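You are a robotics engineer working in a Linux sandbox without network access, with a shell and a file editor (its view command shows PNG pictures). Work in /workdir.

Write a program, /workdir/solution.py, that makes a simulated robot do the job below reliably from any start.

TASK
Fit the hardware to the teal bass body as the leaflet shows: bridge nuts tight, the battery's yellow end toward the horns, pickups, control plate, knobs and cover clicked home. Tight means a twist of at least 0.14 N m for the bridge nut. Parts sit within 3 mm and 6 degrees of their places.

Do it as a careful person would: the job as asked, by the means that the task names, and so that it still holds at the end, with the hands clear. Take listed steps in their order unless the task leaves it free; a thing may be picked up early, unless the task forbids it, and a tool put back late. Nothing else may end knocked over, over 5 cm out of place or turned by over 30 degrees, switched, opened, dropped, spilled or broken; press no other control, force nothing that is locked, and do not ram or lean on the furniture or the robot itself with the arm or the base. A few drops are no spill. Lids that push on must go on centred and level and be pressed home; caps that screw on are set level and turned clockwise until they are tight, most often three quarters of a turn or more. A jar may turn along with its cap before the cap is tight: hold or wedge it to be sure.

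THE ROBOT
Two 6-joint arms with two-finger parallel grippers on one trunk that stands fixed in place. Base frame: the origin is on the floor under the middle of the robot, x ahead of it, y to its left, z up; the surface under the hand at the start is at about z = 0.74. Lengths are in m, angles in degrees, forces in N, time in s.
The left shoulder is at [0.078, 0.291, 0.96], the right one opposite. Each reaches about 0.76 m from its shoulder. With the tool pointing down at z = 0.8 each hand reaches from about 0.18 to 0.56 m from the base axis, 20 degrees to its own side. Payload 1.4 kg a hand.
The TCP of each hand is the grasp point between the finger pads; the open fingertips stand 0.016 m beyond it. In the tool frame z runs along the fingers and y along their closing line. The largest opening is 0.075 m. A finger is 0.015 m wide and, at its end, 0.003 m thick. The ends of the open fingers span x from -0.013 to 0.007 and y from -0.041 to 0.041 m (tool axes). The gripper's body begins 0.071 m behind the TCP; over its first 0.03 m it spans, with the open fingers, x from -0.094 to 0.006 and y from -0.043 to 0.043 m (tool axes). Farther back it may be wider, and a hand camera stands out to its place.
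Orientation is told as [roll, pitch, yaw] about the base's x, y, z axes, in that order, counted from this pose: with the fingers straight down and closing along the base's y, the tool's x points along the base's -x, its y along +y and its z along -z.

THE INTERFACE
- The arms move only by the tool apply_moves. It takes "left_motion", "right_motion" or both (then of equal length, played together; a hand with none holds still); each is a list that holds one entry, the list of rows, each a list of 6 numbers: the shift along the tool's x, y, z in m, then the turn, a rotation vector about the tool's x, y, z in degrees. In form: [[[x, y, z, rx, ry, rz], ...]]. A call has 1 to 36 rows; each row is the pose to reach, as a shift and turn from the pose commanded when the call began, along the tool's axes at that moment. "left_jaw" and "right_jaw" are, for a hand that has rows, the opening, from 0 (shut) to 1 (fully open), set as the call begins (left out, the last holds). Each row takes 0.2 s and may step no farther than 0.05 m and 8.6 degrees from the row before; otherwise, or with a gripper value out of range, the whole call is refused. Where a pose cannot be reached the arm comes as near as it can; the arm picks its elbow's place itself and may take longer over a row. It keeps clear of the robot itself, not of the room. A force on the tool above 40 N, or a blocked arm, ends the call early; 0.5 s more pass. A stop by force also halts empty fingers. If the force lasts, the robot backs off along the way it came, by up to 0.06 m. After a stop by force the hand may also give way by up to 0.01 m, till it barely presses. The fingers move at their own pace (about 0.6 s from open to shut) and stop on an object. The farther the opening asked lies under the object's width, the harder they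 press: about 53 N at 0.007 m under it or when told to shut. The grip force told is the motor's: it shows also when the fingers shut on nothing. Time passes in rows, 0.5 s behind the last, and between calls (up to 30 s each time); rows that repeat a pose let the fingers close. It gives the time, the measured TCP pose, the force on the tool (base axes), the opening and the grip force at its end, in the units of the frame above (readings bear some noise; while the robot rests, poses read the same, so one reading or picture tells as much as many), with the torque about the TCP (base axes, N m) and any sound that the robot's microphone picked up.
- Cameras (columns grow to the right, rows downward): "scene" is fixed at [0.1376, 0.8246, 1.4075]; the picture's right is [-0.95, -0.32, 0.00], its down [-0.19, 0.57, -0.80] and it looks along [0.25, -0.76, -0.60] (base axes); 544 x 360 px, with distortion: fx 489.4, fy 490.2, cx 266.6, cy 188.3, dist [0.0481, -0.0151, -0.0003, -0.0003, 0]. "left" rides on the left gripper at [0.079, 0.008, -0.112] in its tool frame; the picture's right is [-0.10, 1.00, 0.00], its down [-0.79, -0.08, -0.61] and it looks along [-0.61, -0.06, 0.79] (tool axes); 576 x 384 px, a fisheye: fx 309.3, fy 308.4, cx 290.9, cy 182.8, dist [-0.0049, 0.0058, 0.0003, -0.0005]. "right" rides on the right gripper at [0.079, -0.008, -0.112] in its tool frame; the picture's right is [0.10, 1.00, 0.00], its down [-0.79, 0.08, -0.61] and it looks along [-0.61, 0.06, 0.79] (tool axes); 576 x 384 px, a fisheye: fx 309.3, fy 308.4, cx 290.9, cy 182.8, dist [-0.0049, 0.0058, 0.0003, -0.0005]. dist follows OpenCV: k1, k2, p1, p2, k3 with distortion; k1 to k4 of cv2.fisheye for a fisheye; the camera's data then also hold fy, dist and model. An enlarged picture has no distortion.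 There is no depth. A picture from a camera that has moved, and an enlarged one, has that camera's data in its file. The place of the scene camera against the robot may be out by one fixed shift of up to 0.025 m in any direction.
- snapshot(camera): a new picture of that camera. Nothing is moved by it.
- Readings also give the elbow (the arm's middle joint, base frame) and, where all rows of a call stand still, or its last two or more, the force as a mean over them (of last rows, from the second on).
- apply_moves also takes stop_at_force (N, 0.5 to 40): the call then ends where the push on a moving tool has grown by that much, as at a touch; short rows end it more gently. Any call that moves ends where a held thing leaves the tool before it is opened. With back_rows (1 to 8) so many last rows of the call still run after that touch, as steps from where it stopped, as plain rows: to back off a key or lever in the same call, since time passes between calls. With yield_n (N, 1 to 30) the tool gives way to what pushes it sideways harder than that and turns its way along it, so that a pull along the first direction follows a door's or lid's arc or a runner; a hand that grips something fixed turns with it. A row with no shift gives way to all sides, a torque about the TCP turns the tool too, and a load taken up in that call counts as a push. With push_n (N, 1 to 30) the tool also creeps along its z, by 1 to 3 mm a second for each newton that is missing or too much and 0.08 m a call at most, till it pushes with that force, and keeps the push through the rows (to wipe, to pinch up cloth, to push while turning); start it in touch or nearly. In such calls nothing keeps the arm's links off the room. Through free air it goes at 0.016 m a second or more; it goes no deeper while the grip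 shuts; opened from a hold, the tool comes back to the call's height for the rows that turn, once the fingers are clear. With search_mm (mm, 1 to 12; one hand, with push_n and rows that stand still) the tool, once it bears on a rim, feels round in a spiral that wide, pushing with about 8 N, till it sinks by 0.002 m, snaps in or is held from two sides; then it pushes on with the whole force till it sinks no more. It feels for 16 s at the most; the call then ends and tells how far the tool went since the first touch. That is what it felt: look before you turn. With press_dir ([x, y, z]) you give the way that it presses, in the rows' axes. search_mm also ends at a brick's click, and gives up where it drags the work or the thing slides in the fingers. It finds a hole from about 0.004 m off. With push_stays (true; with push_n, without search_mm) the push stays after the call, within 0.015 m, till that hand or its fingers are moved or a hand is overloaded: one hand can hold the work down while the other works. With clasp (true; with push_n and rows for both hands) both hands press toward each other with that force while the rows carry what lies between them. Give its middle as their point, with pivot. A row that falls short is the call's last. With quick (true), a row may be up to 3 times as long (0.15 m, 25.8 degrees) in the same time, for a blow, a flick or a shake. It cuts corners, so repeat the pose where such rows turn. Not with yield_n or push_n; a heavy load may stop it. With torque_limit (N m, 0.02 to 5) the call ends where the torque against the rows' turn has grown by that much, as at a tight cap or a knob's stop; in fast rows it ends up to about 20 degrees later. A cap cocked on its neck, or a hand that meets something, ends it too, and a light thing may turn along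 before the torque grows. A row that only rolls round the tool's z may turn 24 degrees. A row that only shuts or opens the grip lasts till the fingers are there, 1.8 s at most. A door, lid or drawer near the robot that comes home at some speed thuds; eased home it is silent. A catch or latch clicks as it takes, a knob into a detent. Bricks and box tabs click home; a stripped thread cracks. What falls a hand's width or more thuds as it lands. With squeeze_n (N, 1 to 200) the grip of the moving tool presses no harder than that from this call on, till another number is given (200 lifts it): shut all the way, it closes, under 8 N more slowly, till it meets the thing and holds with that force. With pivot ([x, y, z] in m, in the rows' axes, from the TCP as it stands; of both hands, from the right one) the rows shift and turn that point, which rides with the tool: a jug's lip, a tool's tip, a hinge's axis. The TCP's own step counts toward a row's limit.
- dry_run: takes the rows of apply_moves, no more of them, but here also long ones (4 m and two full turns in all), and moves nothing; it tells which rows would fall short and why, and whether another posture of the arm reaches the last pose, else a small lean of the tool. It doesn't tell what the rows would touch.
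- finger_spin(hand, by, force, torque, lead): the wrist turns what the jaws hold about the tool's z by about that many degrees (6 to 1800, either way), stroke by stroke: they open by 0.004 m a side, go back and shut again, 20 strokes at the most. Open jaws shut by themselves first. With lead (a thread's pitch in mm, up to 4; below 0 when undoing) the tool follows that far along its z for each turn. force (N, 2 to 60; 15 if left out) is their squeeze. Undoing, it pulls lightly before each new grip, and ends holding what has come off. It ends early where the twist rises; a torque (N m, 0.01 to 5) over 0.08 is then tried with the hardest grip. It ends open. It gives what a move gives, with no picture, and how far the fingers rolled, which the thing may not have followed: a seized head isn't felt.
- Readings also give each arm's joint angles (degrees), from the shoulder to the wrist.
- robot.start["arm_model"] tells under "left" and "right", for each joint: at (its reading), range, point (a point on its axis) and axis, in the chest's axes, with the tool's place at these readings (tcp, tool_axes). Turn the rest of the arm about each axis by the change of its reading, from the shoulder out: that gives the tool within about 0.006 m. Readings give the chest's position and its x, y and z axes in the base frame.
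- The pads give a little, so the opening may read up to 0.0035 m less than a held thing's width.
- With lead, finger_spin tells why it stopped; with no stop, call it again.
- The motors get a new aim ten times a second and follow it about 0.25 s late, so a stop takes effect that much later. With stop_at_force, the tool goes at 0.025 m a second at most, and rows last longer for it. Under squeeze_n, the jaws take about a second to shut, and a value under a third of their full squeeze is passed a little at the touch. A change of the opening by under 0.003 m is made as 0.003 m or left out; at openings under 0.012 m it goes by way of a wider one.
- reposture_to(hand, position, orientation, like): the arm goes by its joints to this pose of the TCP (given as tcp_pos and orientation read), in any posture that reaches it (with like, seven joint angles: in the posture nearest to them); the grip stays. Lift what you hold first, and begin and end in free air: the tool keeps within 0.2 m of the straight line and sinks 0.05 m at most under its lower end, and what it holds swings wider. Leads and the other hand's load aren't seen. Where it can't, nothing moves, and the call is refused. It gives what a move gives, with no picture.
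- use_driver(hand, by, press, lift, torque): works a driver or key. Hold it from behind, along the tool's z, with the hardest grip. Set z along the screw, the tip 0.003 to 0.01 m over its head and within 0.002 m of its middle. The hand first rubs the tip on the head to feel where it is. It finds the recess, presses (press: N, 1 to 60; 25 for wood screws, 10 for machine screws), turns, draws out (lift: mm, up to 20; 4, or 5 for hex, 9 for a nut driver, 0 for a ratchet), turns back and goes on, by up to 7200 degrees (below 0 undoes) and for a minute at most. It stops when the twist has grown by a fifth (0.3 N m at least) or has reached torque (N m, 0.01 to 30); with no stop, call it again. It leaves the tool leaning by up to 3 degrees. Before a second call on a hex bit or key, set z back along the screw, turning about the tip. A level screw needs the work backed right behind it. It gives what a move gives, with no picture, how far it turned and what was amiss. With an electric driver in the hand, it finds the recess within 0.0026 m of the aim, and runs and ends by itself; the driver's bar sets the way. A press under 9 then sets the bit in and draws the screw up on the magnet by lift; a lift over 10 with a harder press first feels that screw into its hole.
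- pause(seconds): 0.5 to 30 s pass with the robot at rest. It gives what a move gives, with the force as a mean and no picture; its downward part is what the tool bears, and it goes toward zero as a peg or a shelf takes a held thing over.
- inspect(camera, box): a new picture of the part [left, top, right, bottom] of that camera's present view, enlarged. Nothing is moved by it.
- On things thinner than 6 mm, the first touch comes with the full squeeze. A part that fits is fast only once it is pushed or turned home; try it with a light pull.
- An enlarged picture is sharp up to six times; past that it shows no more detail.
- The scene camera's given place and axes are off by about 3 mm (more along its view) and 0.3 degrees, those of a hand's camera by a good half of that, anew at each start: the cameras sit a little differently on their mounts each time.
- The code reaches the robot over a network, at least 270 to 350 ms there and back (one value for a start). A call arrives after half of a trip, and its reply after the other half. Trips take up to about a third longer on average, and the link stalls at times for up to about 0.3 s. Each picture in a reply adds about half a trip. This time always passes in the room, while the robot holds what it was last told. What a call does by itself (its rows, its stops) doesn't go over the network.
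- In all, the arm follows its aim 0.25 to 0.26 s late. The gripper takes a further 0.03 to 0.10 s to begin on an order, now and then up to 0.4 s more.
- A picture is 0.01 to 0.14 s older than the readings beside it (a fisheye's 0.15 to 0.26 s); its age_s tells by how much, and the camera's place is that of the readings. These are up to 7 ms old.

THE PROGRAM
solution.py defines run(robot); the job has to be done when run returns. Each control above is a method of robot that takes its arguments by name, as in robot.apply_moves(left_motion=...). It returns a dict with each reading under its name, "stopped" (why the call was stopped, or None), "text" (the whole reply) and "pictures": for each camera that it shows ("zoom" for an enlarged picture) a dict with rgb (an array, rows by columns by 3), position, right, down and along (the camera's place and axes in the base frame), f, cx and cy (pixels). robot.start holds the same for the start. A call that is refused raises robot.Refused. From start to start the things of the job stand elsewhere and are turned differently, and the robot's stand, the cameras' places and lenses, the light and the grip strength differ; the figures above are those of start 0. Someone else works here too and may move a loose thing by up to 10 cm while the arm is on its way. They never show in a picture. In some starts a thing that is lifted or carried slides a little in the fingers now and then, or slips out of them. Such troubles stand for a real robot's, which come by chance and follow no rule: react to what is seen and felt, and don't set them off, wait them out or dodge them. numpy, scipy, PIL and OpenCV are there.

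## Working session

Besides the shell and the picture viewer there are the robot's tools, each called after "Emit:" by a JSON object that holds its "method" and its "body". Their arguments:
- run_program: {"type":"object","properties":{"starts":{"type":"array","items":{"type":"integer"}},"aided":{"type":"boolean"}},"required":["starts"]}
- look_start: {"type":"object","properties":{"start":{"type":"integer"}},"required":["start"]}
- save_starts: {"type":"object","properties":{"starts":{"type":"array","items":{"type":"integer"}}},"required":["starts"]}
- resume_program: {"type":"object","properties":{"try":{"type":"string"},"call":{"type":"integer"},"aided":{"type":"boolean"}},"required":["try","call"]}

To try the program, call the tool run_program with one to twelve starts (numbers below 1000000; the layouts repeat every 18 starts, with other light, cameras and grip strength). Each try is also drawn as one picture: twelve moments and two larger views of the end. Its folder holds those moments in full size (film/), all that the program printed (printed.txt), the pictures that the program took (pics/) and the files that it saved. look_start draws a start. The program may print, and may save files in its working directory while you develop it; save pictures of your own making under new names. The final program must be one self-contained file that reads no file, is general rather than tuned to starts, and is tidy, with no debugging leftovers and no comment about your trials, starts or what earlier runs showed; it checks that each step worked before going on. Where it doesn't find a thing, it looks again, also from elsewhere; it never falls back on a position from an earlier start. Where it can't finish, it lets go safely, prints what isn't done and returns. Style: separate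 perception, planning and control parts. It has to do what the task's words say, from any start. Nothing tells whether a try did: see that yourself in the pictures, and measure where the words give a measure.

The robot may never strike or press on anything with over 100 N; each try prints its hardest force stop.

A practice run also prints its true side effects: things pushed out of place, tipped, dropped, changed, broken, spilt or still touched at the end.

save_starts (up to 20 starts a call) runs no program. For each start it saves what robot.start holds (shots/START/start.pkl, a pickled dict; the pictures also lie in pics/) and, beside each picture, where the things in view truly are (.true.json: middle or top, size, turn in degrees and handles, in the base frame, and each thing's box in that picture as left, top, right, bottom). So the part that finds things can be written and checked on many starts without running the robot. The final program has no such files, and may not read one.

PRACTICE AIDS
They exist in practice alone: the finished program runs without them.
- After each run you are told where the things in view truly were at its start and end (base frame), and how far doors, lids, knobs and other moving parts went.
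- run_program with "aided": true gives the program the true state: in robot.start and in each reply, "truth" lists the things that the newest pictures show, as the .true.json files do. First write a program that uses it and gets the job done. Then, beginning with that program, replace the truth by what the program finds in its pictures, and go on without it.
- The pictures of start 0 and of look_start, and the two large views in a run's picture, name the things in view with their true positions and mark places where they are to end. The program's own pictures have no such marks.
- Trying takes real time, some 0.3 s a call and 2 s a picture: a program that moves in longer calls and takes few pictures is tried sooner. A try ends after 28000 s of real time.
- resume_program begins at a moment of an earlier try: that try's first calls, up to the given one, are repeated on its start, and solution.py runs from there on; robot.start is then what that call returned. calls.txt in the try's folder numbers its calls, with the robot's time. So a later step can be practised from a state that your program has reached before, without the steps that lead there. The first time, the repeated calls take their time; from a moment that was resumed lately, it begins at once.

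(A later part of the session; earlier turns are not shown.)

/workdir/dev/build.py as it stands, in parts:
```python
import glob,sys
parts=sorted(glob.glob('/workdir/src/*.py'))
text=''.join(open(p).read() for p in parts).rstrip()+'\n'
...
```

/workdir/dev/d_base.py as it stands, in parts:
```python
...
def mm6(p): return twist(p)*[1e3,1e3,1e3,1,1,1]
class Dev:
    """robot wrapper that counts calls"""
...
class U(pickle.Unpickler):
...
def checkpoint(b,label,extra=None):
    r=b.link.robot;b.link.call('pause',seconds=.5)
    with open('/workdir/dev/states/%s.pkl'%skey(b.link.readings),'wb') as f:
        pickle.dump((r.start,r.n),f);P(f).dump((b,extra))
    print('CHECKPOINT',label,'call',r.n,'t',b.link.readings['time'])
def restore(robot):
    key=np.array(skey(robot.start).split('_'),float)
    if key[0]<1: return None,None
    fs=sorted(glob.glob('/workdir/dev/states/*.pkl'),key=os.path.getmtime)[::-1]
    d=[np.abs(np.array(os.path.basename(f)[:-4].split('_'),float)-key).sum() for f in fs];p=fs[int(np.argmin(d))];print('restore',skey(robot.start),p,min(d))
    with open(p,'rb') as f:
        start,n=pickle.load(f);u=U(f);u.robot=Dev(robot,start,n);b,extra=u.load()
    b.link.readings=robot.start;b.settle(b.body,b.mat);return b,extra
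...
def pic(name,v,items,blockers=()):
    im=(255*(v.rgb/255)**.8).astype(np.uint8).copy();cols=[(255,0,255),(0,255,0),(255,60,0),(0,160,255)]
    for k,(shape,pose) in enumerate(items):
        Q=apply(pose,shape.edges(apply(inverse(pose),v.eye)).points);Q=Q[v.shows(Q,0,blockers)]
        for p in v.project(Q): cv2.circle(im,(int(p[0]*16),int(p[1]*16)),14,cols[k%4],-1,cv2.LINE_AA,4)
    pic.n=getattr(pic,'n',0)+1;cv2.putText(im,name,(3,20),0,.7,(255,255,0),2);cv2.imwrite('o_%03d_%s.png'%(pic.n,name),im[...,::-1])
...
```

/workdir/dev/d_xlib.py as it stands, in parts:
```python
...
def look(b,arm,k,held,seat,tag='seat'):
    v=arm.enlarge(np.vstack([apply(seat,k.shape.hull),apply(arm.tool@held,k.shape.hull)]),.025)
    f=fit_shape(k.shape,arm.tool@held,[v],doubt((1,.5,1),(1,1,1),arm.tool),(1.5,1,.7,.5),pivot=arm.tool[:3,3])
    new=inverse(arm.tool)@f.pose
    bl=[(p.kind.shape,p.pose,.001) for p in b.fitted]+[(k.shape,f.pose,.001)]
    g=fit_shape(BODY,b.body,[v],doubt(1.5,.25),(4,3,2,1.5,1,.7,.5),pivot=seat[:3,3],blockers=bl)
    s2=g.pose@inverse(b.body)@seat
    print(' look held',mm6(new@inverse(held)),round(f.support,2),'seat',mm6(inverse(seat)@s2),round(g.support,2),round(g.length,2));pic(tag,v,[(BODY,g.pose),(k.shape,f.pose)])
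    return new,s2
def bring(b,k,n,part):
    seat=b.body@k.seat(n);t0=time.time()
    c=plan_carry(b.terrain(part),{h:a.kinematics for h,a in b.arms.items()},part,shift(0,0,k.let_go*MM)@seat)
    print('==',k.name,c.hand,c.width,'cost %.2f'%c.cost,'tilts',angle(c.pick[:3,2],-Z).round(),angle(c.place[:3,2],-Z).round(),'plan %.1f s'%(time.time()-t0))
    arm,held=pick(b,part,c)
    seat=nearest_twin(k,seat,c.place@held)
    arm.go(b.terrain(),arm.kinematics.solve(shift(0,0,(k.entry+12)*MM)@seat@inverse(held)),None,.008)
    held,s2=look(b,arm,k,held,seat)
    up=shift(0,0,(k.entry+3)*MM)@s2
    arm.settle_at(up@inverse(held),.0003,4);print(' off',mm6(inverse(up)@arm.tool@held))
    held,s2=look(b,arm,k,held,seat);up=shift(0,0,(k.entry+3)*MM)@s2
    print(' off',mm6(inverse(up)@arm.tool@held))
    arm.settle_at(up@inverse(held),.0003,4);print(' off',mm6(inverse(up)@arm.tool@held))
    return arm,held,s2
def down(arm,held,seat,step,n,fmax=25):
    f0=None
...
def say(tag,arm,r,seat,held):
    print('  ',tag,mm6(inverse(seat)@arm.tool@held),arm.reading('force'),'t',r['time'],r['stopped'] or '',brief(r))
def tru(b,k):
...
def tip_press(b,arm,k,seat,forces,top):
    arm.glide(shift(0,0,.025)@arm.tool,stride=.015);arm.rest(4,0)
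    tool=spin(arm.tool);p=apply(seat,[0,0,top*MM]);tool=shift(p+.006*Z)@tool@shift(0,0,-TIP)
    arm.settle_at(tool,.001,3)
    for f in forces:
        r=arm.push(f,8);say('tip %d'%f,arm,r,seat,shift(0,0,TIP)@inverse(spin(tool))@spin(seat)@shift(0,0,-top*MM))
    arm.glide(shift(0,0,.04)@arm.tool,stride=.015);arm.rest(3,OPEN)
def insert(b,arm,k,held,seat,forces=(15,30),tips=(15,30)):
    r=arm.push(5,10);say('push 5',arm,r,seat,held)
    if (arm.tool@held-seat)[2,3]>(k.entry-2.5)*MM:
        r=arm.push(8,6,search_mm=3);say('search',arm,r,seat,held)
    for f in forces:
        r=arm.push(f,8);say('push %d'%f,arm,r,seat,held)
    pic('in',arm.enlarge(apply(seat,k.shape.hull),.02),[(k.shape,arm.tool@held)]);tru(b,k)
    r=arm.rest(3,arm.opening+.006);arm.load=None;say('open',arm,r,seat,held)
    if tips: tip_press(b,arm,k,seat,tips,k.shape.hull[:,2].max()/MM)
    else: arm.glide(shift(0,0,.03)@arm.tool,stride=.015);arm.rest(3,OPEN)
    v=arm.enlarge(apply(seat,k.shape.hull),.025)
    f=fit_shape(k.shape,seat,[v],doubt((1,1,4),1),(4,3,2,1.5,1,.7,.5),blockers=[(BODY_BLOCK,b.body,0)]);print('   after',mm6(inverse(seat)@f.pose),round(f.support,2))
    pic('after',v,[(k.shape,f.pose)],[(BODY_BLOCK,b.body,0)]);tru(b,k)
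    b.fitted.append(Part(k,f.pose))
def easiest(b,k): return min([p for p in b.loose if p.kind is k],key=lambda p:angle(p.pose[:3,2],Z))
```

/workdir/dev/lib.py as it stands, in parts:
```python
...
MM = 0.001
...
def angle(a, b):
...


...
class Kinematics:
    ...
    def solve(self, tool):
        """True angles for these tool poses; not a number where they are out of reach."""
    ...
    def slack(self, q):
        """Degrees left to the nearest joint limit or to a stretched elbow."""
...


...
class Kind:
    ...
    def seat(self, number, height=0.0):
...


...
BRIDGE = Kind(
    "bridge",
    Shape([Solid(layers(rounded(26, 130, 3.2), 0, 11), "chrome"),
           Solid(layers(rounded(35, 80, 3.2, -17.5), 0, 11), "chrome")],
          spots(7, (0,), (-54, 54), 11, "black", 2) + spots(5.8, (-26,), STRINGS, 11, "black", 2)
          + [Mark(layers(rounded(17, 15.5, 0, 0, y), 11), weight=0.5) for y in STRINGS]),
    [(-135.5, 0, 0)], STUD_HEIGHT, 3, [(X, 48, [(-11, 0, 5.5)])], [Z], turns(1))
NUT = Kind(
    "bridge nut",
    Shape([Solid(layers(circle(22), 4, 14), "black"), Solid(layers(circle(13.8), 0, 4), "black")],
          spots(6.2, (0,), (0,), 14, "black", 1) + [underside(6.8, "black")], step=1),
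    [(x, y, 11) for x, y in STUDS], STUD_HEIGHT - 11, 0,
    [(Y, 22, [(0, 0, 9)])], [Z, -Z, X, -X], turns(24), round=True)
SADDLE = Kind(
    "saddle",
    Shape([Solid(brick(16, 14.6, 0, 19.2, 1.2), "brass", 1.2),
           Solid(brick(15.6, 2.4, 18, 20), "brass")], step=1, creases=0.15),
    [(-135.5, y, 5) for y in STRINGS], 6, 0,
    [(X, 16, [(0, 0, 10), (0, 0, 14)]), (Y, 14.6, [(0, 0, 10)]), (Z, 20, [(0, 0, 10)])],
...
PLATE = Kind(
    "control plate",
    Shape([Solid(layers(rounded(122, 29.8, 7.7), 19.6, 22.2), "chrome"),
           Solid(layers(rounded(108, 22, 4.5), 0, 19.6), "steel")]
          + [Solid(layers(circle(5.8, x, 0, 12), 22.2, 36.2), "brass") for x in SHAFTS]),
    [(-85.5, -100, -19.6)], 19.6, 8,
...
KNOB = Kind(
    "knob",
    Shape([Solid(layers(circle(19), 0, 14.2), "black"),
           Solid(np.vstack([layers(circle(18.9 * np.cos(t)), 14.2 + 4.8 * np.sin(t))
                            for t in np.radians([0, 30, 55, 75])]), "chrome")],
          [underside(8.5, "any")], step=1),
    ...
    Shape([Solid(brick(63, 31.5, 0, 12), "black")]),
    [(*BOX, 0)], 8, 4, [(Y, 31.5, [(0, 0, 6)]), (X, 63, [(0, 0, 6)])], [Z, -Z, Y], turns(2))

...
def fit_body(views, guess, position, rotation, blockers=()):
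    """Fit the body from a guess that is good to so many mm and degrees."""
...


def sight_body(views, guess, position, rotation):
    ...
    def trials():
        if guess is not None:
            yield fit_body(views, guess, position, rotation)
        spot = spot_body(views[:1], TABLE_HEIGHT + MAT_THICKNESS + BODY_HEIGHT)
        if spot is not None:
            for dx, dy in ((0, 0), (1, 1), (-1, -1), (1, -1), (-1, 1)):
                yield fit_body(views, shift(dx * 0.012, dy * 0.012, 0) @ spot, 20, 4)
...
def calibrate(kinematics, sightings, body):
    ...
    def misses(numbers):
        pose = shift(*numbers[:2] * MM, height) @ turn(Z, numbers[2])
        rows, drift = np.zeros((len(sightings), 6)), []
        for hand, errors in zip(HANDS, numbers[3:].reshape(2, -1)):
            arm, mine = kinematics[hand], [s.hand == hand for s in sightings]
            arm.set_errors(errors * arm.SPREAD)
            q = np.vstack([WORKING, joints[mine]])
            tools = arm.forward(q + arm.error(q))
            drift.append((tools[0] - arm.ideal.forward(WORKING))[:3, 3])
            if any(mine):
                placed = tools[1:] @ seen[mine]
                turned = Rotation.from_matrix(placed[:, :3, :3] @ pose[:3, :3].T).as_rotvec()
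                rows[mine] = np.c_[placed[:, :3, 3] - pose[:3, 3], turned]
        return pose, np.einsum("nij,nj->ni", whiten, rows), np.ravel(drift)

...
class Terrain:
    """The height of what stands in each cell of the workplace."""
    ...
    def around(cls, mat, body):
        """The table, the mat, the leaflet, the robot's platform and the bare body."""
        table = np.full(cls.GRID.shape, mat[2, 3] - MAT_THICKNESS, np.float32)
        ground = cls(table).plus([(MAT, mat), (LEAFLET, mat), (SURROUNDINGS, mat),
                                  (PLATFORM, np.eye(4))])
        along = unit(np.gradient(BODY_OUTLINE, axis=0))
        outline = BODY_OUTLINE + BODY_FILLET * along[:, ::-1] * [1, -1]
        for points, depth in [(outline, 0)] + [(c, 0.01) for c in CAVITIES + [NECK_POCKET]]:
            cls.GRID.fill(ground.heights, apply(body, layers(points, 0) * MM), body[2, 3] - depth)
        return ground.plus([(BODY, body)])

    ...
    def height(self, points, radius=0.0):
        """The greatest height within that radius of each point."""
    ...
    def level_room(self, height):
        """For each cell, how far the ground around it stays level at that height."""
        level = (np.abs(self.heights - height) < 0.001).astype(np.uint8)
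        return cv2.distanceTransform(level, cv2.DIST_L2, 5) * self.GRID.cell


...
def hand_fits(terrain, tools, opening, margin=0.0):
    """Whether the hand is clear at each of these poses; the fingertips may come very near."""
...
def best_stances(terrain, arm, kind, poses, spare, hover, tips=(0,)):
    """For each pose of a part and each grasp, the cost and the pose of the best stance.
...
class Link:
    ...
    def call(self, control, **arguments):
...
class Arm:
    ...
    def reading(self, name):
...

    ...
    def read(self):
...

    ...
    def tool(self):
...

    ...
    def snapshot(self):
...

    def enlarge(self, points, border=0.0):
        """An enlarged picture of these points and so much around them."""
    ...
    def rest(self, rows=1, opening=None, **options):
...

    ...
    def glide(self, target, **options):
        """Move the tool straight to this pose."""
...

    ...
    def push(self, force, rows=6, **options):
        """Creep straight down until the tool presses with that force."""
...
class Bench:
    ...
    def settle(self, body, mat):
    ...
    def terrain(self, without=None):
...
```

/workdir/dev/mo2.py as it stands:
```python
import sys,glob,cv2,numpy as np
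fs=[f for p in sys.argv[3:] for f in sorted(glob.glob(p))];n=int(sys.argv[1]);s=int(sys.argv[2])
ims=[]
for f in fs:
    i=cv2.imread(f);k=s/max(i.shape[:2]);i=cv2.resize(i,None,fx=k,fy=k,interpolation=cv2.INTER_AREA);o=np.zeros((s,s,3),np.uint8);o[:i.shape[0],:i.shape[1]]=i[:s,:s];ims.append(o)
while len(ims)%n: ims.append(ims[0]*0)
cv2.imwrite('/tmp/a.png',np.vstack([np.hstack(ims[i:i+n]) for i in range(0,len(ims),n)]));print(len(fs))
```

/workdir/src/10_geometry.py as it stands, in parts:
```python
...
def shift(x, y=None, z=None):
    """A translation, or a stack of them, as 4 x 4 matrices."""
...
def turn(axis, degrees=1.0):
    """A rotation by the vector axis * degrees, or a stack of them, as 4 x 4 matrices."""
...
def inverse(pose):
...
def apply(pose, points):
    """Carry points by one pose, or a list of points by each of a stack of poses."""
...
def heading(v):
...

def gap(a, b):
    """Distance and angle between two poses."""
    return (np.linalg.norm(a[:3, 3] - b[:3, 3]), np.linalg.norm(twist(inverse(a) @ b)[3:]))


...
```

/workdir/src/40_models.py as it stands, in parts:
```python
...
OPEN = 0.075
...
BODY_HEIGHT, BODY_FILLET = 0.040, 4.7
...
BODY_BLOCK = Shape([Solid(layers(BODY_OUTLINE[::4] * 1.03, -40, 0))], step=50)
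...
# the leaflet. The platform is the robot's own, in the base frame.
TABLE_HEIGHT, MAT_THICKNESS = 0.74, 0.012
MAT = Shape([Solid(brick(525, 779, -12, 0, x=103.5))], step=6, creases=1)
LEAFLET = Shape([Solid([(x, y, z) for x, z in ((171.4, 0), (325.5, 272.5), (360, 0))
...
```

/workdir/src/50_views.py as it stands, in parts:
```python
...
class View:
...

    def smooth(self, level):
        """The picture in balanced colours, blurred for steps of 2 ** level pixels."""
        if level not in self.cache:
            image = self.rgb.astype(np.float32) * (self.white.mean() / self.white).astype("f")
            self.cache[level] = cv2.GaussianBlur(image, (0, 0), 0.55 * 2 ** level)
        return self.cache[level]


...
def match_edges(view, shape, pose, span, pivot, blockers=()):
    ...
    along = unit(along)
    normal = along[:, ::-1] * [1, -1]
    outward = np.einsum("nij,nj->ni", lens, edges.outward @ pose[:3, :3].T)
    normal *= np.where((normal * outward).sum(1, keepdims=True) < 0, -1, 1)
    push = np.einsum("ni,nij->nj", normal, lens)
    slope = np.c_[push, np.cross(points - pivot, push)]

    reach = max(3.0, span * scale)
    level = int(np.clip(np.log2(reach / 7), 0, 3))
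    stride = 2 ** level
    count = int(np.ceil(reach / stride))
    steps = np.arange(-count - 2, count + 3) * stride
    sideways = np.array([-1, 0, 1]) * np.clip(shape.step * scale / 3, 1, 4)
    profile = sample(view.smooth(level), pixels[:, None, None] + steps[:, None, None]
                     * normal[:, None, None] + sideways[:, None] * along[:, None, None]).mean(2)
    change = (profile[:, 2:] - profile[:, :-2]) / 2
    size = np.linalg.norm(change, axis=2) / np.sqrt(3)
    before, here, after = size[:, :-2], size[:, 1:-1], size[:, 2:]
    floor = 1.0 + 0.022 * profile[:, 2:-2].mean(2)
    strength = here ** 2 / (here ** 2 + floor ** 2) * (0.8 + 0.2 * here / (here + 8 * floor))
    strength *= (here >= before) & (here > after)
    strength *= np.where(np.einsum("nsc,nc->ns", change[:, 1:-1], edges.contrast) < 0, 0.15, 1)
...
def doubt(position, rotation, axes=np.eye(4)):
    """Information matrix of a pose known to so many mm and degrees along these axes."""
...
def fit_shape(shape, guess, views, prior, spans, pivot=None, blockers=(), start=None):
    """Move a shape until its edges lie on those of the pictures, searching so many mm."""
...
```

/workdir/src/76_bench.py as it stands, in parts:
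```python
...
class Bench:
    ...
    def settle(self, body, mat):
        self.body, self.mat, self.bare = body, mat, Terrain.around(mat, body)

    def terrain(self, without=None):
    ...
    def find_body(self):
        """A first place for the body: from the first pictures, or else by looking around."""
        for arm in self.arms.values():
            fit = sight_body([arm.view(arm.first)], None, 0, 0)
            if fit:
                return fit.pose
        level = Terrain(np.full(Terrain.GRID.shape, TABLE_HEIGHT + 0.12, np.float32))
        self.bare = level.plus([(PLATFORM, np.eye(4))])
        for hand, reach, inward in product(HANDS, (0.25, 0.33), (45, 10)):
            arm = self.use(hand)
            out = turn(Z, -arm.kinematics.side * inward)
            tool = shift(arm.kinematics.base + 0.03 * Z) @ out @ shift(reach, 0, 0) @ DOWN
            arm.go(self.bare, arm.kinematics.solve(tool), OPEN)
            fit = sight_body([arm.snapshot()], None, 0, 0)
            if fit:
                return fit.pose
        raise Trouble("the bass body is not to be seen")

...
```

```bash
cd /workdir && R=$(ls -d runs/* | tail -1); cat $R/printed.txt | cut -c1-260; python3 dev/mo2.py 6 300 "$R/o_*"
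```

```text
restore 153.9_1681_4346_9753_3585_-114_8289 /workdir/dev/states/153.9_1681_4345_9755_3583_-112_8292.pkl 10.0
   push 5 [ 1.25 -0.78  3.64 -0.54 -0.41  0.03] [-2.4 -2.4  3.2] t 156.9  
   truth [{'centre': [0.361, -0.015, 0.792], 'yaw': -90.0, 'tilt': 1, 'foot_top_z': [0.775, 0.81]}]
   open [ 1.33 -1.46  4.13 -0.35 -0.52 -0.07] [-1.6 -1.   1.2] t 159.5  
   tip 10 [ 2.76 -2.61  2.15 -0.65 -0.76  0.02] [2.2 0.8 8.3] t 168.1  
   tip 15 [ 3.29 -2.6   0.24 -0.76 -0.95  0.13] [ 2.1  1.3 14.1] t 170.5  heard: snap
   tip 20 [ 3.49 -2.42 -0.67 -0.66 -0.96  0.12] [ 1.4 -0.1 19. ] t 172.9  
   tip 30 [ 4.11 -2.4  -2.11 -0.29 -1.49  0.01] [ 0.6 -3.4 27.8] t 175.3  
   after [-2.08 -1.88 -1.34  0.76 -0.92 -0.31] 0.76
   truth [{'centre': [0.361, -0.015, 0.788], 'yaw': -90.0, 'tilt': 0, 'foot_top_z': [0.772, 0.804]}]
CHECKPOINT wide call 84 t 181.1
== slim pickup right 0.02 cost 2.40 tilts 0.0 0.0 plan 0.4 s
 refit [ 1.2   2.65  0.81 -0.11 -0.14 -0.01] 0.79
 at [-0.13  0.62 -0.57 -0.08 -0.13  0.18]
 width 0.0192 53.1
 inhand [ 0.28 -0.42 -1.16 -0.04 -0.56 -0.02] 0.72 sd [0.1  0.06 0.17 0.22 0.16 0.11]
 look held [-0.94 -0.53  0.44 -0.02  0.43  0.02] 0.73 seat [-2.04 -0.28  0.17 -0.15  0.08 -0.1 ] 0.86 0.49
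 off [-0.65  0.56 -2.23 -0.09  0.11 -0.12]
 look held [0.43 0.54 0.29 0.08 0.13 0.07] 0.78 seat [-1.57 -0.62  0.35 -0.17 -0.02 -0.08] 0.84 0.31
 off [-0.63  1.41 -2.71  0.06  0.29 -0.21]
 off [ 0.02 -1.22  0.25 -0.16  0.   -0.11]
   push 5 [ 0.35 -1.01  0.73 -0.37 -0.08 -0.1 ] [0.5 0.1 3.7] t 218.8  
   push 10 [ 1.22 -0.52 -0.28 -0.37 -0.08 -0.  ] [-3.9 -3.6 11.1] t 221.2  
   push 15 [ 0.42 -0.71 -1.87 -0.37 -0.08 -0.1 ] [-0.9 -0.4 16. ] t 223.6  heard: snap
   push 20 [ 0.77 -0.72 -2.38 -0.37 -0.18 -0.1 ] [-1.2 -1.  18.4] t 226.1  
   push 30 [ 1.11 -0.59 -3.37 -0.17 -0.1  -0.01] [-3.8 -3.9 28.1] t 228.5  
   truth [{'centre': [0.36, -0.098, 0.788], 'yaw': -91.0, 'tilt': 0, 'foot_top_z': [0.772, 0.804]}]
   open [ 3.42 -0.71 -3.24  0.1  -0.72  0.09] [-2.1 -1.1 27.4] t 231.1  
   tip 30 [  1.21  -0.99 -12.47  -0.63  -0.36  -0.09] [ 0.6 -0.1 21.6] t 241.2  
   after [ 0.16 -0.76  0.52 -0.02  0.47 -0.1 ] 0.83
   truth [{'centre': [0.36, -0.098, 0.789], 'yaw': -91.0, 'tilt': 0, 'foot_top_z': [0.773, 0.805]}]
CHECKPOINT slim call 126 t 246.9
Traceback (most recent call last):
  File "solution.py", line 1716, in run
    arm,held,seat=bring(b,k,0,easiest(b,k));insert(b,arm,k,held,seat,(15,),());checkpoint(b,'bridge')
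                  ~~~~~^^^^^^^^^^^^^^^^^^^^
  File "solution.py", line 1666, in bring
    print('==',k.name,c.hand,c.width,'cost %.2f'%c.cost,'tilts',angle(c.pick[:3,2],-Z).round(),angle(c.place[:3,2],-Z).round(),'plan %.1f s'%(time.time()-t0))
                      ^^^^^^
AttributeError: 'NoneType' object has no attribute 'hand'
8
```

View /tmp/a.png

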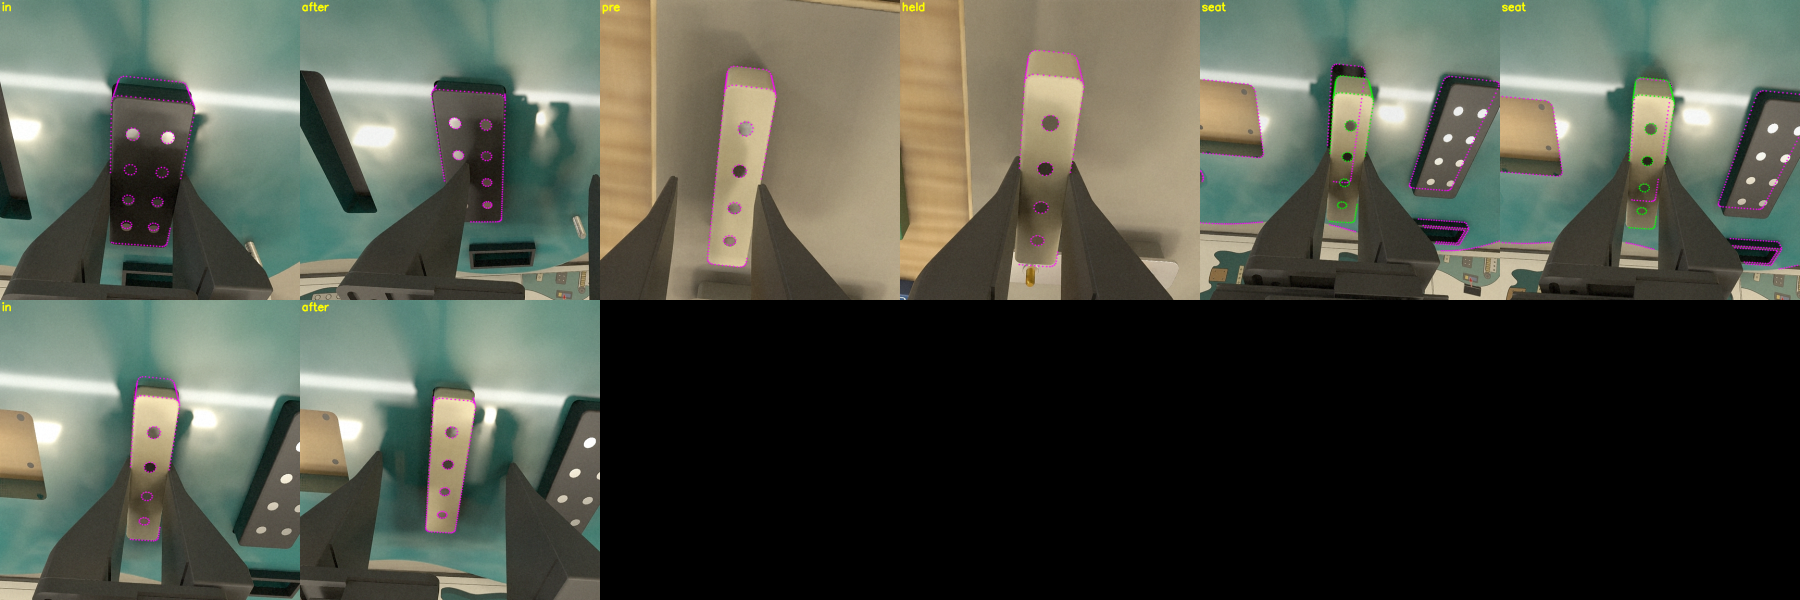

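```bash
cd /workdir
cat > dev/off.py <<'E'
"""load a checkpoint offline"""
import sys,glob,os,types
sys.path.insert(0,'/workdir/dev')
exec(open('/workdir/dev/lib.py').read());exec(open('/workdir/dev/d_base.py').read())
def load(t):
    p=sorted(glob.glob('/workdir/dev/states/%s*.pkl'%t),key=os.path.getmtime)[-1]
    with open(p,'rb') as f:
        start,n=pickle.load(f);u=U(f);u.robot=Dev(types.SimpleNamespace(start=start,Refused=Exception),start,n);b,extra=u.load()
    b.settle(b.body,b.mat);return b,extra
E
cat > /tmp/d1.py <<'E'
exec(open('/workdir/dev/off.py').read())
b,_=load('246.9');p=[p for p in b.loose if p.kind is BRIDGE][0];T=b.terrain(p);k=b.arms['left'].kinematics
print(b.link.readings.keys())
print(p.pose,b.mat[2,3],T.height(p.centre))
for pose in (p.pose,b.body@BRIDGE.seat(0,.003)):
    c,t=best_stances(T,k,BRIDGE,pose[None],.006,.03);print(np.isfinite(c).sum())
    t=t[0];v=angle(t[:,:3,2],-Z)<1;print(t[v,:3,3],k.slack(k.solve(t[v])),hand_fits(T,t[v],.054))
E
python3 /tmp/d1.py
```

```text
dict_keys(['stopped', 'text', 'time', 'left_tcp_pos', 'left_orientation', 'left_force', 'left_mean force', 'left_ft_torque', 'left_width', 'left_grasp_force', 'left_joint angles', 'left_elbow', 'right_tcp_pos', 'right_orientation', 'right_force', 'right_mean force', 'right_ft_torque', 'right_width', 'right_grasp_force', 'right_joint angles', 'right_elbow', 'chest position', 'chest axes', 'truth', 'pictures'])
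[[-0.01  1.    0.    0.3 ]
 [-1.   -0.01  0.    0.19]
 [ 0.    0.    1.    0.75]
 [ 0.    0.    0.    1.  ]] 0.752755841321972 0.7526842
0
[[0.3  0.2  0.77]
 [0.3  0.2  0.77]
 [0.3  0.2  0.76]
 [0.3  0.2  0.77]
 [0.3  0.2  0.77]
 [0.3  0.2  0.76]] [-35.24 -35.23 -35.21  49.51  49.36  49.16] [False False False False False False]
9
[[0.36 0.08 0.81]
 [0.36 0.08 0.81]
 [0.36 0.08 0.8 ]
 [0.36 0.08 0.81]
 [0.36 0.08 0.81]
 [0.36 0.08 0.8 ]] [-21.11 -21.1  -21.08  32.13  32.27  32.46] [ True  True False  True  True False]
```

```bash
cd /workdir && python3 - <<'E'
s=open('src/10_geometry.py').read()
s=s.replace('''def gap(a, b):''','''def level(pose, height):
    """The level pose at that height which is nearest to this one."""
    return shift(*pose[:2, 3], height) @ turn(Z, heading(pose[:3, 0]))


def gap(a, b):''')
open('src/10_geometry.py','w').write(s)
s=open('src/76_bench.py').read()
s=s.replace('''        self.body, self.mat, self.bare = body, mat, Terrain.around(mat, body)
''','''        self.mat = level(mat, MAT_TOP)
        self.body = level(body, BODY_TOP)
        self.bare = Terrain.around(self.mat, self.body)
''')
open('src/76_bench.py','w').write(s)
s=open('src/40_models.py').read()
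s=s.replace("TABLE_HEIGHT, MAT_THICKNESS = 0.74, 0.012\n","TABLE_TOP, MAT_TOP = 0.74, 0.752\nBODY_TOP = MAT_TOP + BODY_HEIGHT\n")
open('src/40_models.py','w').write(s)
import glob
for f in glob.glob('src/*.py'):
    s=open(f).read()
    s=s.replace("TABLE_HEIGHT + MAT_THICKNESS + BODY_HEIGHT","BODY_TOP").replace("mat[2, 3] - MAT_THICKNESS","TABLE_TOP").replace("TABLE_HEIGHT","TABLE_TOP")
    s=s.replace("    height = BODY_TOP\n    joints","    joints").replace("shift(*numbers[:2] * MM, height)","shift(*numbers[:2] * MM, BODY_TOP)")
    if f.endswith('50_views.py'):
        s=s.replace("def smooth(self, level)","def smooth(self, octave)").replace("2 ** level pixels","2 ** octave pixels").replace("if level not in self.cache","if octave not in self.cache").replace("self.cache[level]","self.cache[octave]").replace("0.55 * 2 ** level","0.55 * 2 ** octave").replace("    level = int(","    octave = int(").replace("stride = 2 ** level","stride = 2 ** octave").replace("view.smooth(level)","view.smooth(octave)")
    s=s.replace("        level = (np.abs(self.heights - height) < 0.001).astype(np.uint8)\n        return cv2.distanceTransform(level,","        even = (np.abs(self.heights - height) < 0.001).astype(np.uint8)\n        return cv2.distanceTransform(even,")
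    s=s.replace("        level = Terrain(np.full","        high = Terrain(np.full").replace("self.bare = level.plus","self.bare = high.plus")
    s=s.replace("[(X, 48, [(-11, 0, 5.5)])]","[(X, 48, [(-11, 0, 6.5), (-11, 0, 8)])]").replace("[(Y, 31.5, [(0, 0, 6)]), (X, 63, [(0, 0, 6)])]","[(Y, 31.5, [(0, 0, z) for z in (3, 6, 9)]), (X, 63, [(0, 0, z) for z in (3, 6, 9)])]")
    open(f,'w').write(s)
s=open('dev/d_xlib.py').read()
s=s.replace("    arm.glide(shift(0,0,.04)@arm.tool,stride=.015);arm.rest(3,OPEN)\ndef insert","    r=arm.push(1,15);print('   relax',arm.reading('force'));arm.glide(shift(0,0,.04)@arm.tool,stride=.015);arm.rest(3,OPEN)\ndef insert")
s=s.replace("    pic('in',","    r=arm.push(1,15);say('relax',arm,r,seat,held)\n    pic('in',")
s=s.replace("    s2=g.pose@inverse(b.body)@seat\n","    s2=g.pose@inverse(b.body)@seat\n    if k in HOSTS:\n        h=[p for p in b.fitted if p.kind is HOSTS[k]][0];nom=g.pose@h.kind.seat(0)\n        hf=fit_shape(h.kind.shape,nom,[v],doubt((.6,.6,.3),(.2,.2,.7)),(2,1.5,1,.7,.5),blockers=[x for x in bl if x[0] is not h.kind.shape]+[(BODY_BLOCK,g.pose,-.0005)])\n        print('  host',mm6(inverse(nom)@hf.pose),round(hf.support,2));s2=hf.pose@inverse(nom)@s2;pic('host',v,[(h.kind.shape,hf.pose)],[(k.shape,f.pose,0)])\n")
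s='HOSTS={SADDLE:BRIDGE,KNOB:PLATE}\n'+s
s=s.replace("    return arm,held,s2\n","    return arm,held,s2\n").replace("    print(' look held'","    b.seen=g.pose\n    print(' look held'").replace("    up=shift(0,0,(k.entry+3)*MM)@s2\n    arm.settle_at","    up=shift(0,0,(k.entry+3)*MM)@s2\n    arm.settle_at")
open('dev/d_xlib.py','w').write(s)
E
cat > dev/d_x2.py <<'E'
def run(robot):
    b,_=restore(robot);arm=b.arms['right']
    arm.glide(shift(0,0,.06)@arm.tool);f=fit_body([arm.snapshot()],b.body,3,1,[(p.kind.shape,p.pose,.002) for p in b.fitted]);print(mm6(inverse(b.body)@f.pose));b.settle(f.pose,b.mat)
    for p in b.fitted: p.pose=b.body@p.kind.seat(0)
    k=BRIDGE
    arm,held,seat=bring(b,k,0,easiest(b,k));insert(b,arm,k,held,seat,(15,),());checkpoint(b,'bridge')
    k=NUT
    arm,held,seat=bring(b,k,0,easiest(b,k));checkpoint(b,'nut above',(arm.hand,held,seat))
    r=arm.push(3,10);say('push 3',arm,r,seat,held);tru(b,k);print(r['text'])
    r=arm.push(8,6,search_mm=2);say('search',arm,r,seat,held);tru(b,k)
    r=arm.push(2,12);say('push 2',arm,r,seat,held);tru(b,k)
    for i in range(4):
        r=b.link.call('finger_spin',hand=arm.hand,by=360,force=15,torque=.2,lead=1.);say('spin',arm,r,seat,held);tru(b,k)
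    pic('nut',arm.enlarge(apply(seat,k.shape.hull),.02),[(k.shape,arm.tool@held)])
E
python3 dev/build.py d_base.py d_xlib.py d_x2.py
```

```text
(no output)
```

Emit:
{"method": "resume_program", "body": {"try": "014_start14", "call": 126, "aided": true}}

```text
start 14: the program ran to its end; ended at 450 s after 72 calls; force stops 0; side effects: none; picture: runs/015_start14/film.png
truly, at the start (base frame, m): bass body middle [0.357, -0.069, 0.782], turned -90.0 degrees; bass bridge middle [0.294, 0.203, 0.757], turned -90.0 degrees; string saddle middle [0.181, 0.147, 0.748], turned 51.0 degrees; string saddle middle [0.427, 0.267, 0.762], turned 22.0 degrees; string saddle middle [0.436, 0.298, 0.762], turned 158.0 degrees; string saddle middle [0.425, 0.156, 0.762], turned -67.0 degrees; bass battery middle [0.516, -0.353, 0.765], turned 4.0 degrees; wide pickup middle [0.249, -0.345, 0.768], turned -83.0 degrees; slim pickup middle [0.275, -0.415, 0.768], turned -90.0 degrees; bridge nut middle [0.265, 0.283, 0.759], turned -23.0 degrees; bridge nut middle [0.35, 0.288, 0.759], turned 73.0 degrees; control plate middle [0.372, -0.376, 0.77], turned -90.0 degrees; dome knob middle [0.579, -0.328, 0.761], turned 11.0 degrees; dome knob middle [0.57, -0.44, 0.761], turned -174.0 degrees; dome knob middle [0.446, -0.373, 0.761], turned 140.0 degrees; battery cover middle [0.47, -0.464, 0.757], turned -46.0 degrees
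truly, at the end (base frame, m): bass body middle [0.358, -0.071, 0.782], turned -91.0 degrees; bass bridge middle [0.361, 0.073, 0.797], turned -91.0 degrees; string saddle middle [0.181, 0.147, 0.748], turned 51.0 degrees; string saddle middle [0.427, 0.267, 0.762], turned 22.0 degrees; string saddle middle [0.436, 0.298, 0.762], turned 158.0 degrees; string saddle middle [0.425, 0.156, 0.762], turned -67.0 degrees; bass battery middle [0.516, -0.353, 0.765], turned 4.0 degrees; wide pickup middle [0.361, -0.018, 0.788], turned -90.0 degrees; slim pickup middle [0.36, -0.098, 0.789], turned -91.0 degrees; bridge nut middle [0.333, 0.062, 0.811], turned -48.0 degrees; bridge nut middle [0.35, 0.288, 0.759], turned 73.0 degrees; control plate middle [0.372, -0.376, 0.77], turned -90.0 degrees; dome knob middle [0.579, -0.328, 0.761], turned 11.0 degrees; dome knob middle [0.57, -0.44, 0.761], turned -174.0 degrees; dome knob middle [0.446, -0.373, 0.761], turned 140.0 degrees; battery cover middle [0.47, -0.464, 0.757], turned -46.0 degrees
0.7 -0.7  5.3] t 337.6  
   truth [{'centre': [0.311, 0.066, 0.821], 'yaw': -179.0, 'tilt': 6, 'foot_top_z': [0.812, 0.829]}]
time: 337.6
left_tcp_pos: [0.3134, 0.0694, 0.834]
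left_orientation: [-1.8, 13.5, -134.8]
left_force: [0.7, -0.7, 5.3]
left_mean force: [-0.44, -0.46, 4.13]
left_ft_torque: [-0.01, 0.15, 0.0]
left_width: 0.0213
left_grasp_force: 53.0
left_joint angles: [55.7, 28.4, 0.0, 107.3, 48.8, 102.9, -78.4]
left_elbow: [0.142, 0.18, 1.192]
right_tcp_pos: [0.1849, -0.4419, 0.9809]
right_orientation: [0.5, -1.3, -53.4]
right_force: [0.2, 0.3, 0.4]
right_mean force: [0.25, 0.03, 0.15]
right_ft_torque: [-0.01, 0.0, -0.02]
right_width: 0.0749
right_grasp_force: 0.1
right_joint angles: [-49.9, -9.8, 0.0, 113.2, 75.3, 89.5, 3.6]
right_elbow: [0.0441, -0.2809, 1.2201]
left joints allow a turn about the tool's z of: [30.0, -210.0]
chest position: [-0.0002, 0.0, 0.96]
chest axes: [[1.0, 0.0, 0.0001], [0.0, 1.0, 0.0], [-0.0001, 0.0, 1.0]]
   search [ 0.09  1.72  2.47  4.42  5.63 -0.74] [ 1.5  0.5 11.6] t 355.2  the left tool went since the first touch: [0.0, -0.0001, 0.0001]
   truth [{'centre': [0.313, 0.066, 0.821], 'yaw': 180.0, 'tilt': 12, 'foot_top_z': [0.811, 0.831]}]
   push 2 [ 0.15  1.02  2.82  4.22  5.33 -0.38] [0.7 2.1 7.4] t 358.9  
   truth [{'centre': [0.312, 0.066, 0.821], 'yaw': -180.0, 'tilt': 11, 'foot_top_z': [0.812, 0.831]}]
   spin [  1.45  -2.49  -0.82  -5.93   0.37 -28.35] [ 1.  -2.  -0.2] t 384.4 the grip shut on nothing fingers rolled: 0.0 / strokes: 0 / stopped: the grip shut on nothing
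   truth [{'centre': [0.333, 0.062, 0.811], 'yaw': -48.0, 'tilt': 94, 'foot_top_z': [0.798, 0.823]}]
   spin [  7.33  -6.76  10.37 -10.91   0.75 -39.47] [ 0.   0.1 -0.1] t 443.7 the grip shut on nothing fingers rolled: 1.0 / strokes: 1 / stopped: the grip shut on nothing
   truth [{'centre': [0.333, 0.062, 0.811], 'yaw': -48.0, 'tilt': 94, 'foot_top_z': [0.798, 0.823]}]
   spin [  7.26  -6.69  10.38 -10.91   0.75 -39.47] [-0.4 -0.1 -0.4] t 446.4 the jaws are shut, and hold nothing fingers rolled: 0.0 / strokes: 0 / stopped: the jaws are shut, and hold nothing
   truth [{'centre': [0.333, 0.062, 0.811], 'yaw': -48.0, 'tilt': 94, 'foot_top_z': [0.798, 0.823]}]
   spin [  6.98  -6.69  10.38 -10.91   0.74 -39.37] [-0.9 -0.9  0. ] t 449.2 the jaws are shut, and hold nothing fingers rolled: 0.0 / strokes: 0 / stopped: the jaws are shut, and hold nothing
   truth [{'centre': [0.333, 0.062, 0.811], 'yaw': -48.0, 'tilt': 94, 'foot_top_z': [0.798, 0.823]}]
```

```bash
cd /workdir && R=$(ls -d runs/* | tail -1); cat $R/printed.txt | grep -v '^left_\|^right_\|^chest' | cut -c1-360; python3 dev/mo2.py 6 300 "$R/o_*"
```

```text
restore 246.9_1681_4346_9754_3566_-942_8108 /workdir/dev/states/246.9_1681_4346_9754_3565_-939_8110.pkl 6.0
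[ 1.38 -0.01  0.38  0.09 -0.05 -0.04]
== bridge left 0.048 cost 1.17 tilts 0.0 0.0 plan 0.2 s
 refit [-0.65 -2.13  1.19 -0.03  0.09 -0.11] 0.81
 at [-0.3   0.4   0.92 -0.25  0.18 -0.13]
 width 0.0478 53.5
 inhand [ 0.08  0.23 -0.2  -0.22 -0.08 -0.04] 0.76 sd [0.04 0.06 0.09 0.23 0.1  0.04]
 look held [-0.16 -0.54  0.2   0.16 -0.03  0.08] 0.81 seat [ 0.97 -1.8   0.75  0.19  0.12 -0.06] 0.73 0.15
 off [-0.56 -0.59 -1.4  -0.24  0.13  0.05]
 look held [ 0.02  0.17 -0.32 -0.12  0.04 -0.05] 0.81 seat [ 1.06 -0.09  0.47 -0.    0.07 -0.18] 0.82 0.13
 off [-0.85 -2.32 -0.83 -0.08  0.3   0.21]
 off [ 0.52  0.62  1.35  0.23  0.13 -0.18]
   push 5 [-0.02  0.45  0.58  0.23  0.12 -0.08] [ 2.5 -0.1  1.4] t 287.0  
   push 15 [ 0.57 -0.06 -0.34  0.23 -0.18 -0.19] [ 3.1 -1.3 11.4] t 289.5  
   relax [ 0.37  0.18  0.08  0.34 -0.17 -0.18] [ 1.2 -1.5  4.6] t 293.3  
   truth [{'centre': [0.361, 0.073, 0.798], 'yaw': -91.0, 'tilt': 0, 'foot_top_z': [0.792, 0.803]}]
   open [-0.03  0.24  0.47  0.24 -0.17 -0.19] [-1.6 -0.3  0.7] t 296.4  
   after [-0.03 -0.01  0.24 -0.07 -0.11 -0.18] 0.76
   truth [{'centre': [0.361, 0.073, 0.797], 'yaw': -91.0, 'tilt': 0, 'foot_top_z': [0.792, 0.803]}]
CHECKPOINT bridge call 162 t 302.5
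== bridge nut left 0.022 cost 1.49 tilts 7.0 7.0 plan 0.3 s
 refit [-2.64  0.8  -0.86  0.08 -0.03 -2.44] 0.32
 at [ 0.   -0.48  0.29  0.12  0.21  0.11]
 width 0.0213 53.1
 inhand [-1.52 -0.43  3.59  0.8  -5.95  0.19] 0.39 sd [0.25 0.2  0.42 0.87 0.65 2.55]
 look held [ 0.51  0.21  0.66 -1.12  0.16 -0.37] 0.37 seat [ 0.47  0.06 -0.01  0.05 -0.04 -0.14] 0.88 0.04
 off [ 0.66  0.52 -1.46  0.   -0.13 -0.01]
 look held [-0.64  0.11 -0.03  0.1   0.36  0.01] 0.35 seat [-0.19 -0.22  0.12  0.01 -0.02 -0.07] 0.89 0.03
 off [ 1.79  0.86 -1.71 -0.06  0.22 -0.06]
 off [ 1.21 -0.2   0.66  0.04  0.03 -0.29]
CHECKPOINT nut above call 183 t 334.7
   push 3 [-0.45  0.5   3.3   0.14  0.13 -0.01] [ 0.7 -0.7  5.3] t 337.6  
   truth [{'centre': [0.311, 0.066, 0.821], 'yaw': -179.0, 'tilt': 6, 'foot_top_z': [0.812, 0.829]}]
time: 337.6
left joints allow a turn about the tool's z of: [30.0, -210.0]
   search [ 0.09  1.72  2.47  4.42  5.63 -0.74] [ 1.5  0.5 11.6] t 355.2  the left tool went since the first touch: [0.0, -0.0001, 0.0001]
   truth [{'centre': [0.313, 0.066, 0.821], 'yaw': 180.0, 'tilt': 12, 'foot_top_z': [0.811, 0.831]}]
   push 2 [ 0.15  1.02  2.82  4.22  5.33 -0.38] [0.7 2.1 7.4] t 358.9  
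   truth [{'centre': [0.312, 0.066, 0.821], 'yaw': -180.0, 'tilt': 11, 'foot_top_z': [0.812, 0.831]}]
   spin [  1.45  -2.49  -0.82  -5.93   0.37 -28.35] [ 1.  -2.  -0.2] t 384.4 the grip shut on nothing fingers rolled: 0.0 / strokes: 0 / stopped: the grip shut on nothing
   truth [{'centre': [0.333, 0.062, 0.811], 'yaw': -48.0, 'tilt': 94, 'foot_top_z': [0.798, 0.823]}]
   spin [  7.33  -6.76  10.37 -10.91   0.75 -39.47] [ 0.   0.1 -0.1] t 443.7 the grip shut on nothing fingers rolled: 1.0 / strokes: 1 / stopped: the grip shut on nothing
   truth [{'centre': [0.333, 0.062, 0.811], 'yaw': -48.0, 'tilt': 94, 'foot_top_z': [0.798, 0.823]}]
   spin [  7.26  -6.69  10.38 -10.91   0.75 -39.47] [-0.4 -0.1 -0.4] t 446.4 the jaws are shut, and hold nothing fingers rolled: 0.0 / strokes: 0 / stopped: the jaws are shut, and hold nothing
   truth [{'centre': [0.333, 0.062, 0.811], 'yaw': -48.0, 'tilt': 94, 'foot_top_z': [0.798, 0.823]}]
   spin [  6.98  -6.69  10.38 -10.91   0.74 -39.37] [-0.9 -0.9  0. ] t 449.2 the jaws are shut, and hold nothing fingers rolled: 0.0 / strokes: 0 / stopped: the jaws are shut, and hold nothing
   truth [{'centre': [0.333, 0.062, 0.811], 'yaw': -48.0, 'tilt': 94, 'foot_top_z': [0.798, 0.823]}]
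11
```

View /tmp/a.png

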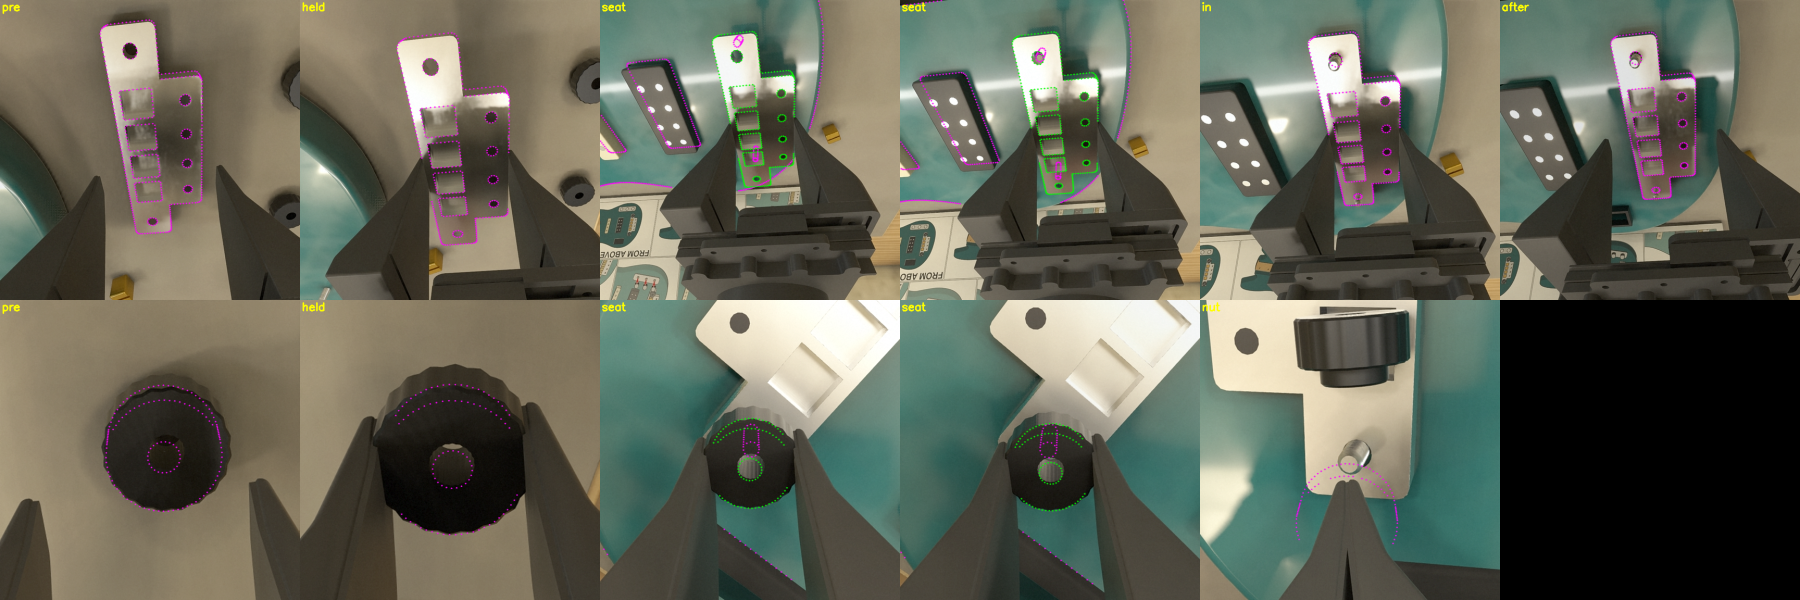

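```bash
cd /workdir && R=runs/015_start14; ls $R/pics | tr '\n' ' '; python3 dev/mo2.py 3 576 "$R/o_007*" "$R/o_008*" "$R/o_011*"
```

```text
159_right.json 159_right.png 164_zoom.json 164_zoom.png 173_zoom.json 173_zoom.png 175_zoom.json 175_zoom.png 180_zoom.json 180_zoom.png 189_zoom.json 189_zoom.png 190_scene.json 190_scene.png 194_zoom.json 194_zoom.png 195_scene.json 195_scene.png 199_zoom.json 199_zoom.png 204_zoom.json 204_zoom.png 208_zoom.json 208_zoom.png 213_zoom.json 213_zoom.png 221_scene.json 221_scene.png 223_scene.json 223_scene.png 225_scene.json 225_scene.png 228_scene.json 228_scene.png 231_scene.json 231_scene.png 233_scene.json 233_scene.png 235_scene.json 235_scene.png 236_zoom.json 236_zoom.png 3
```

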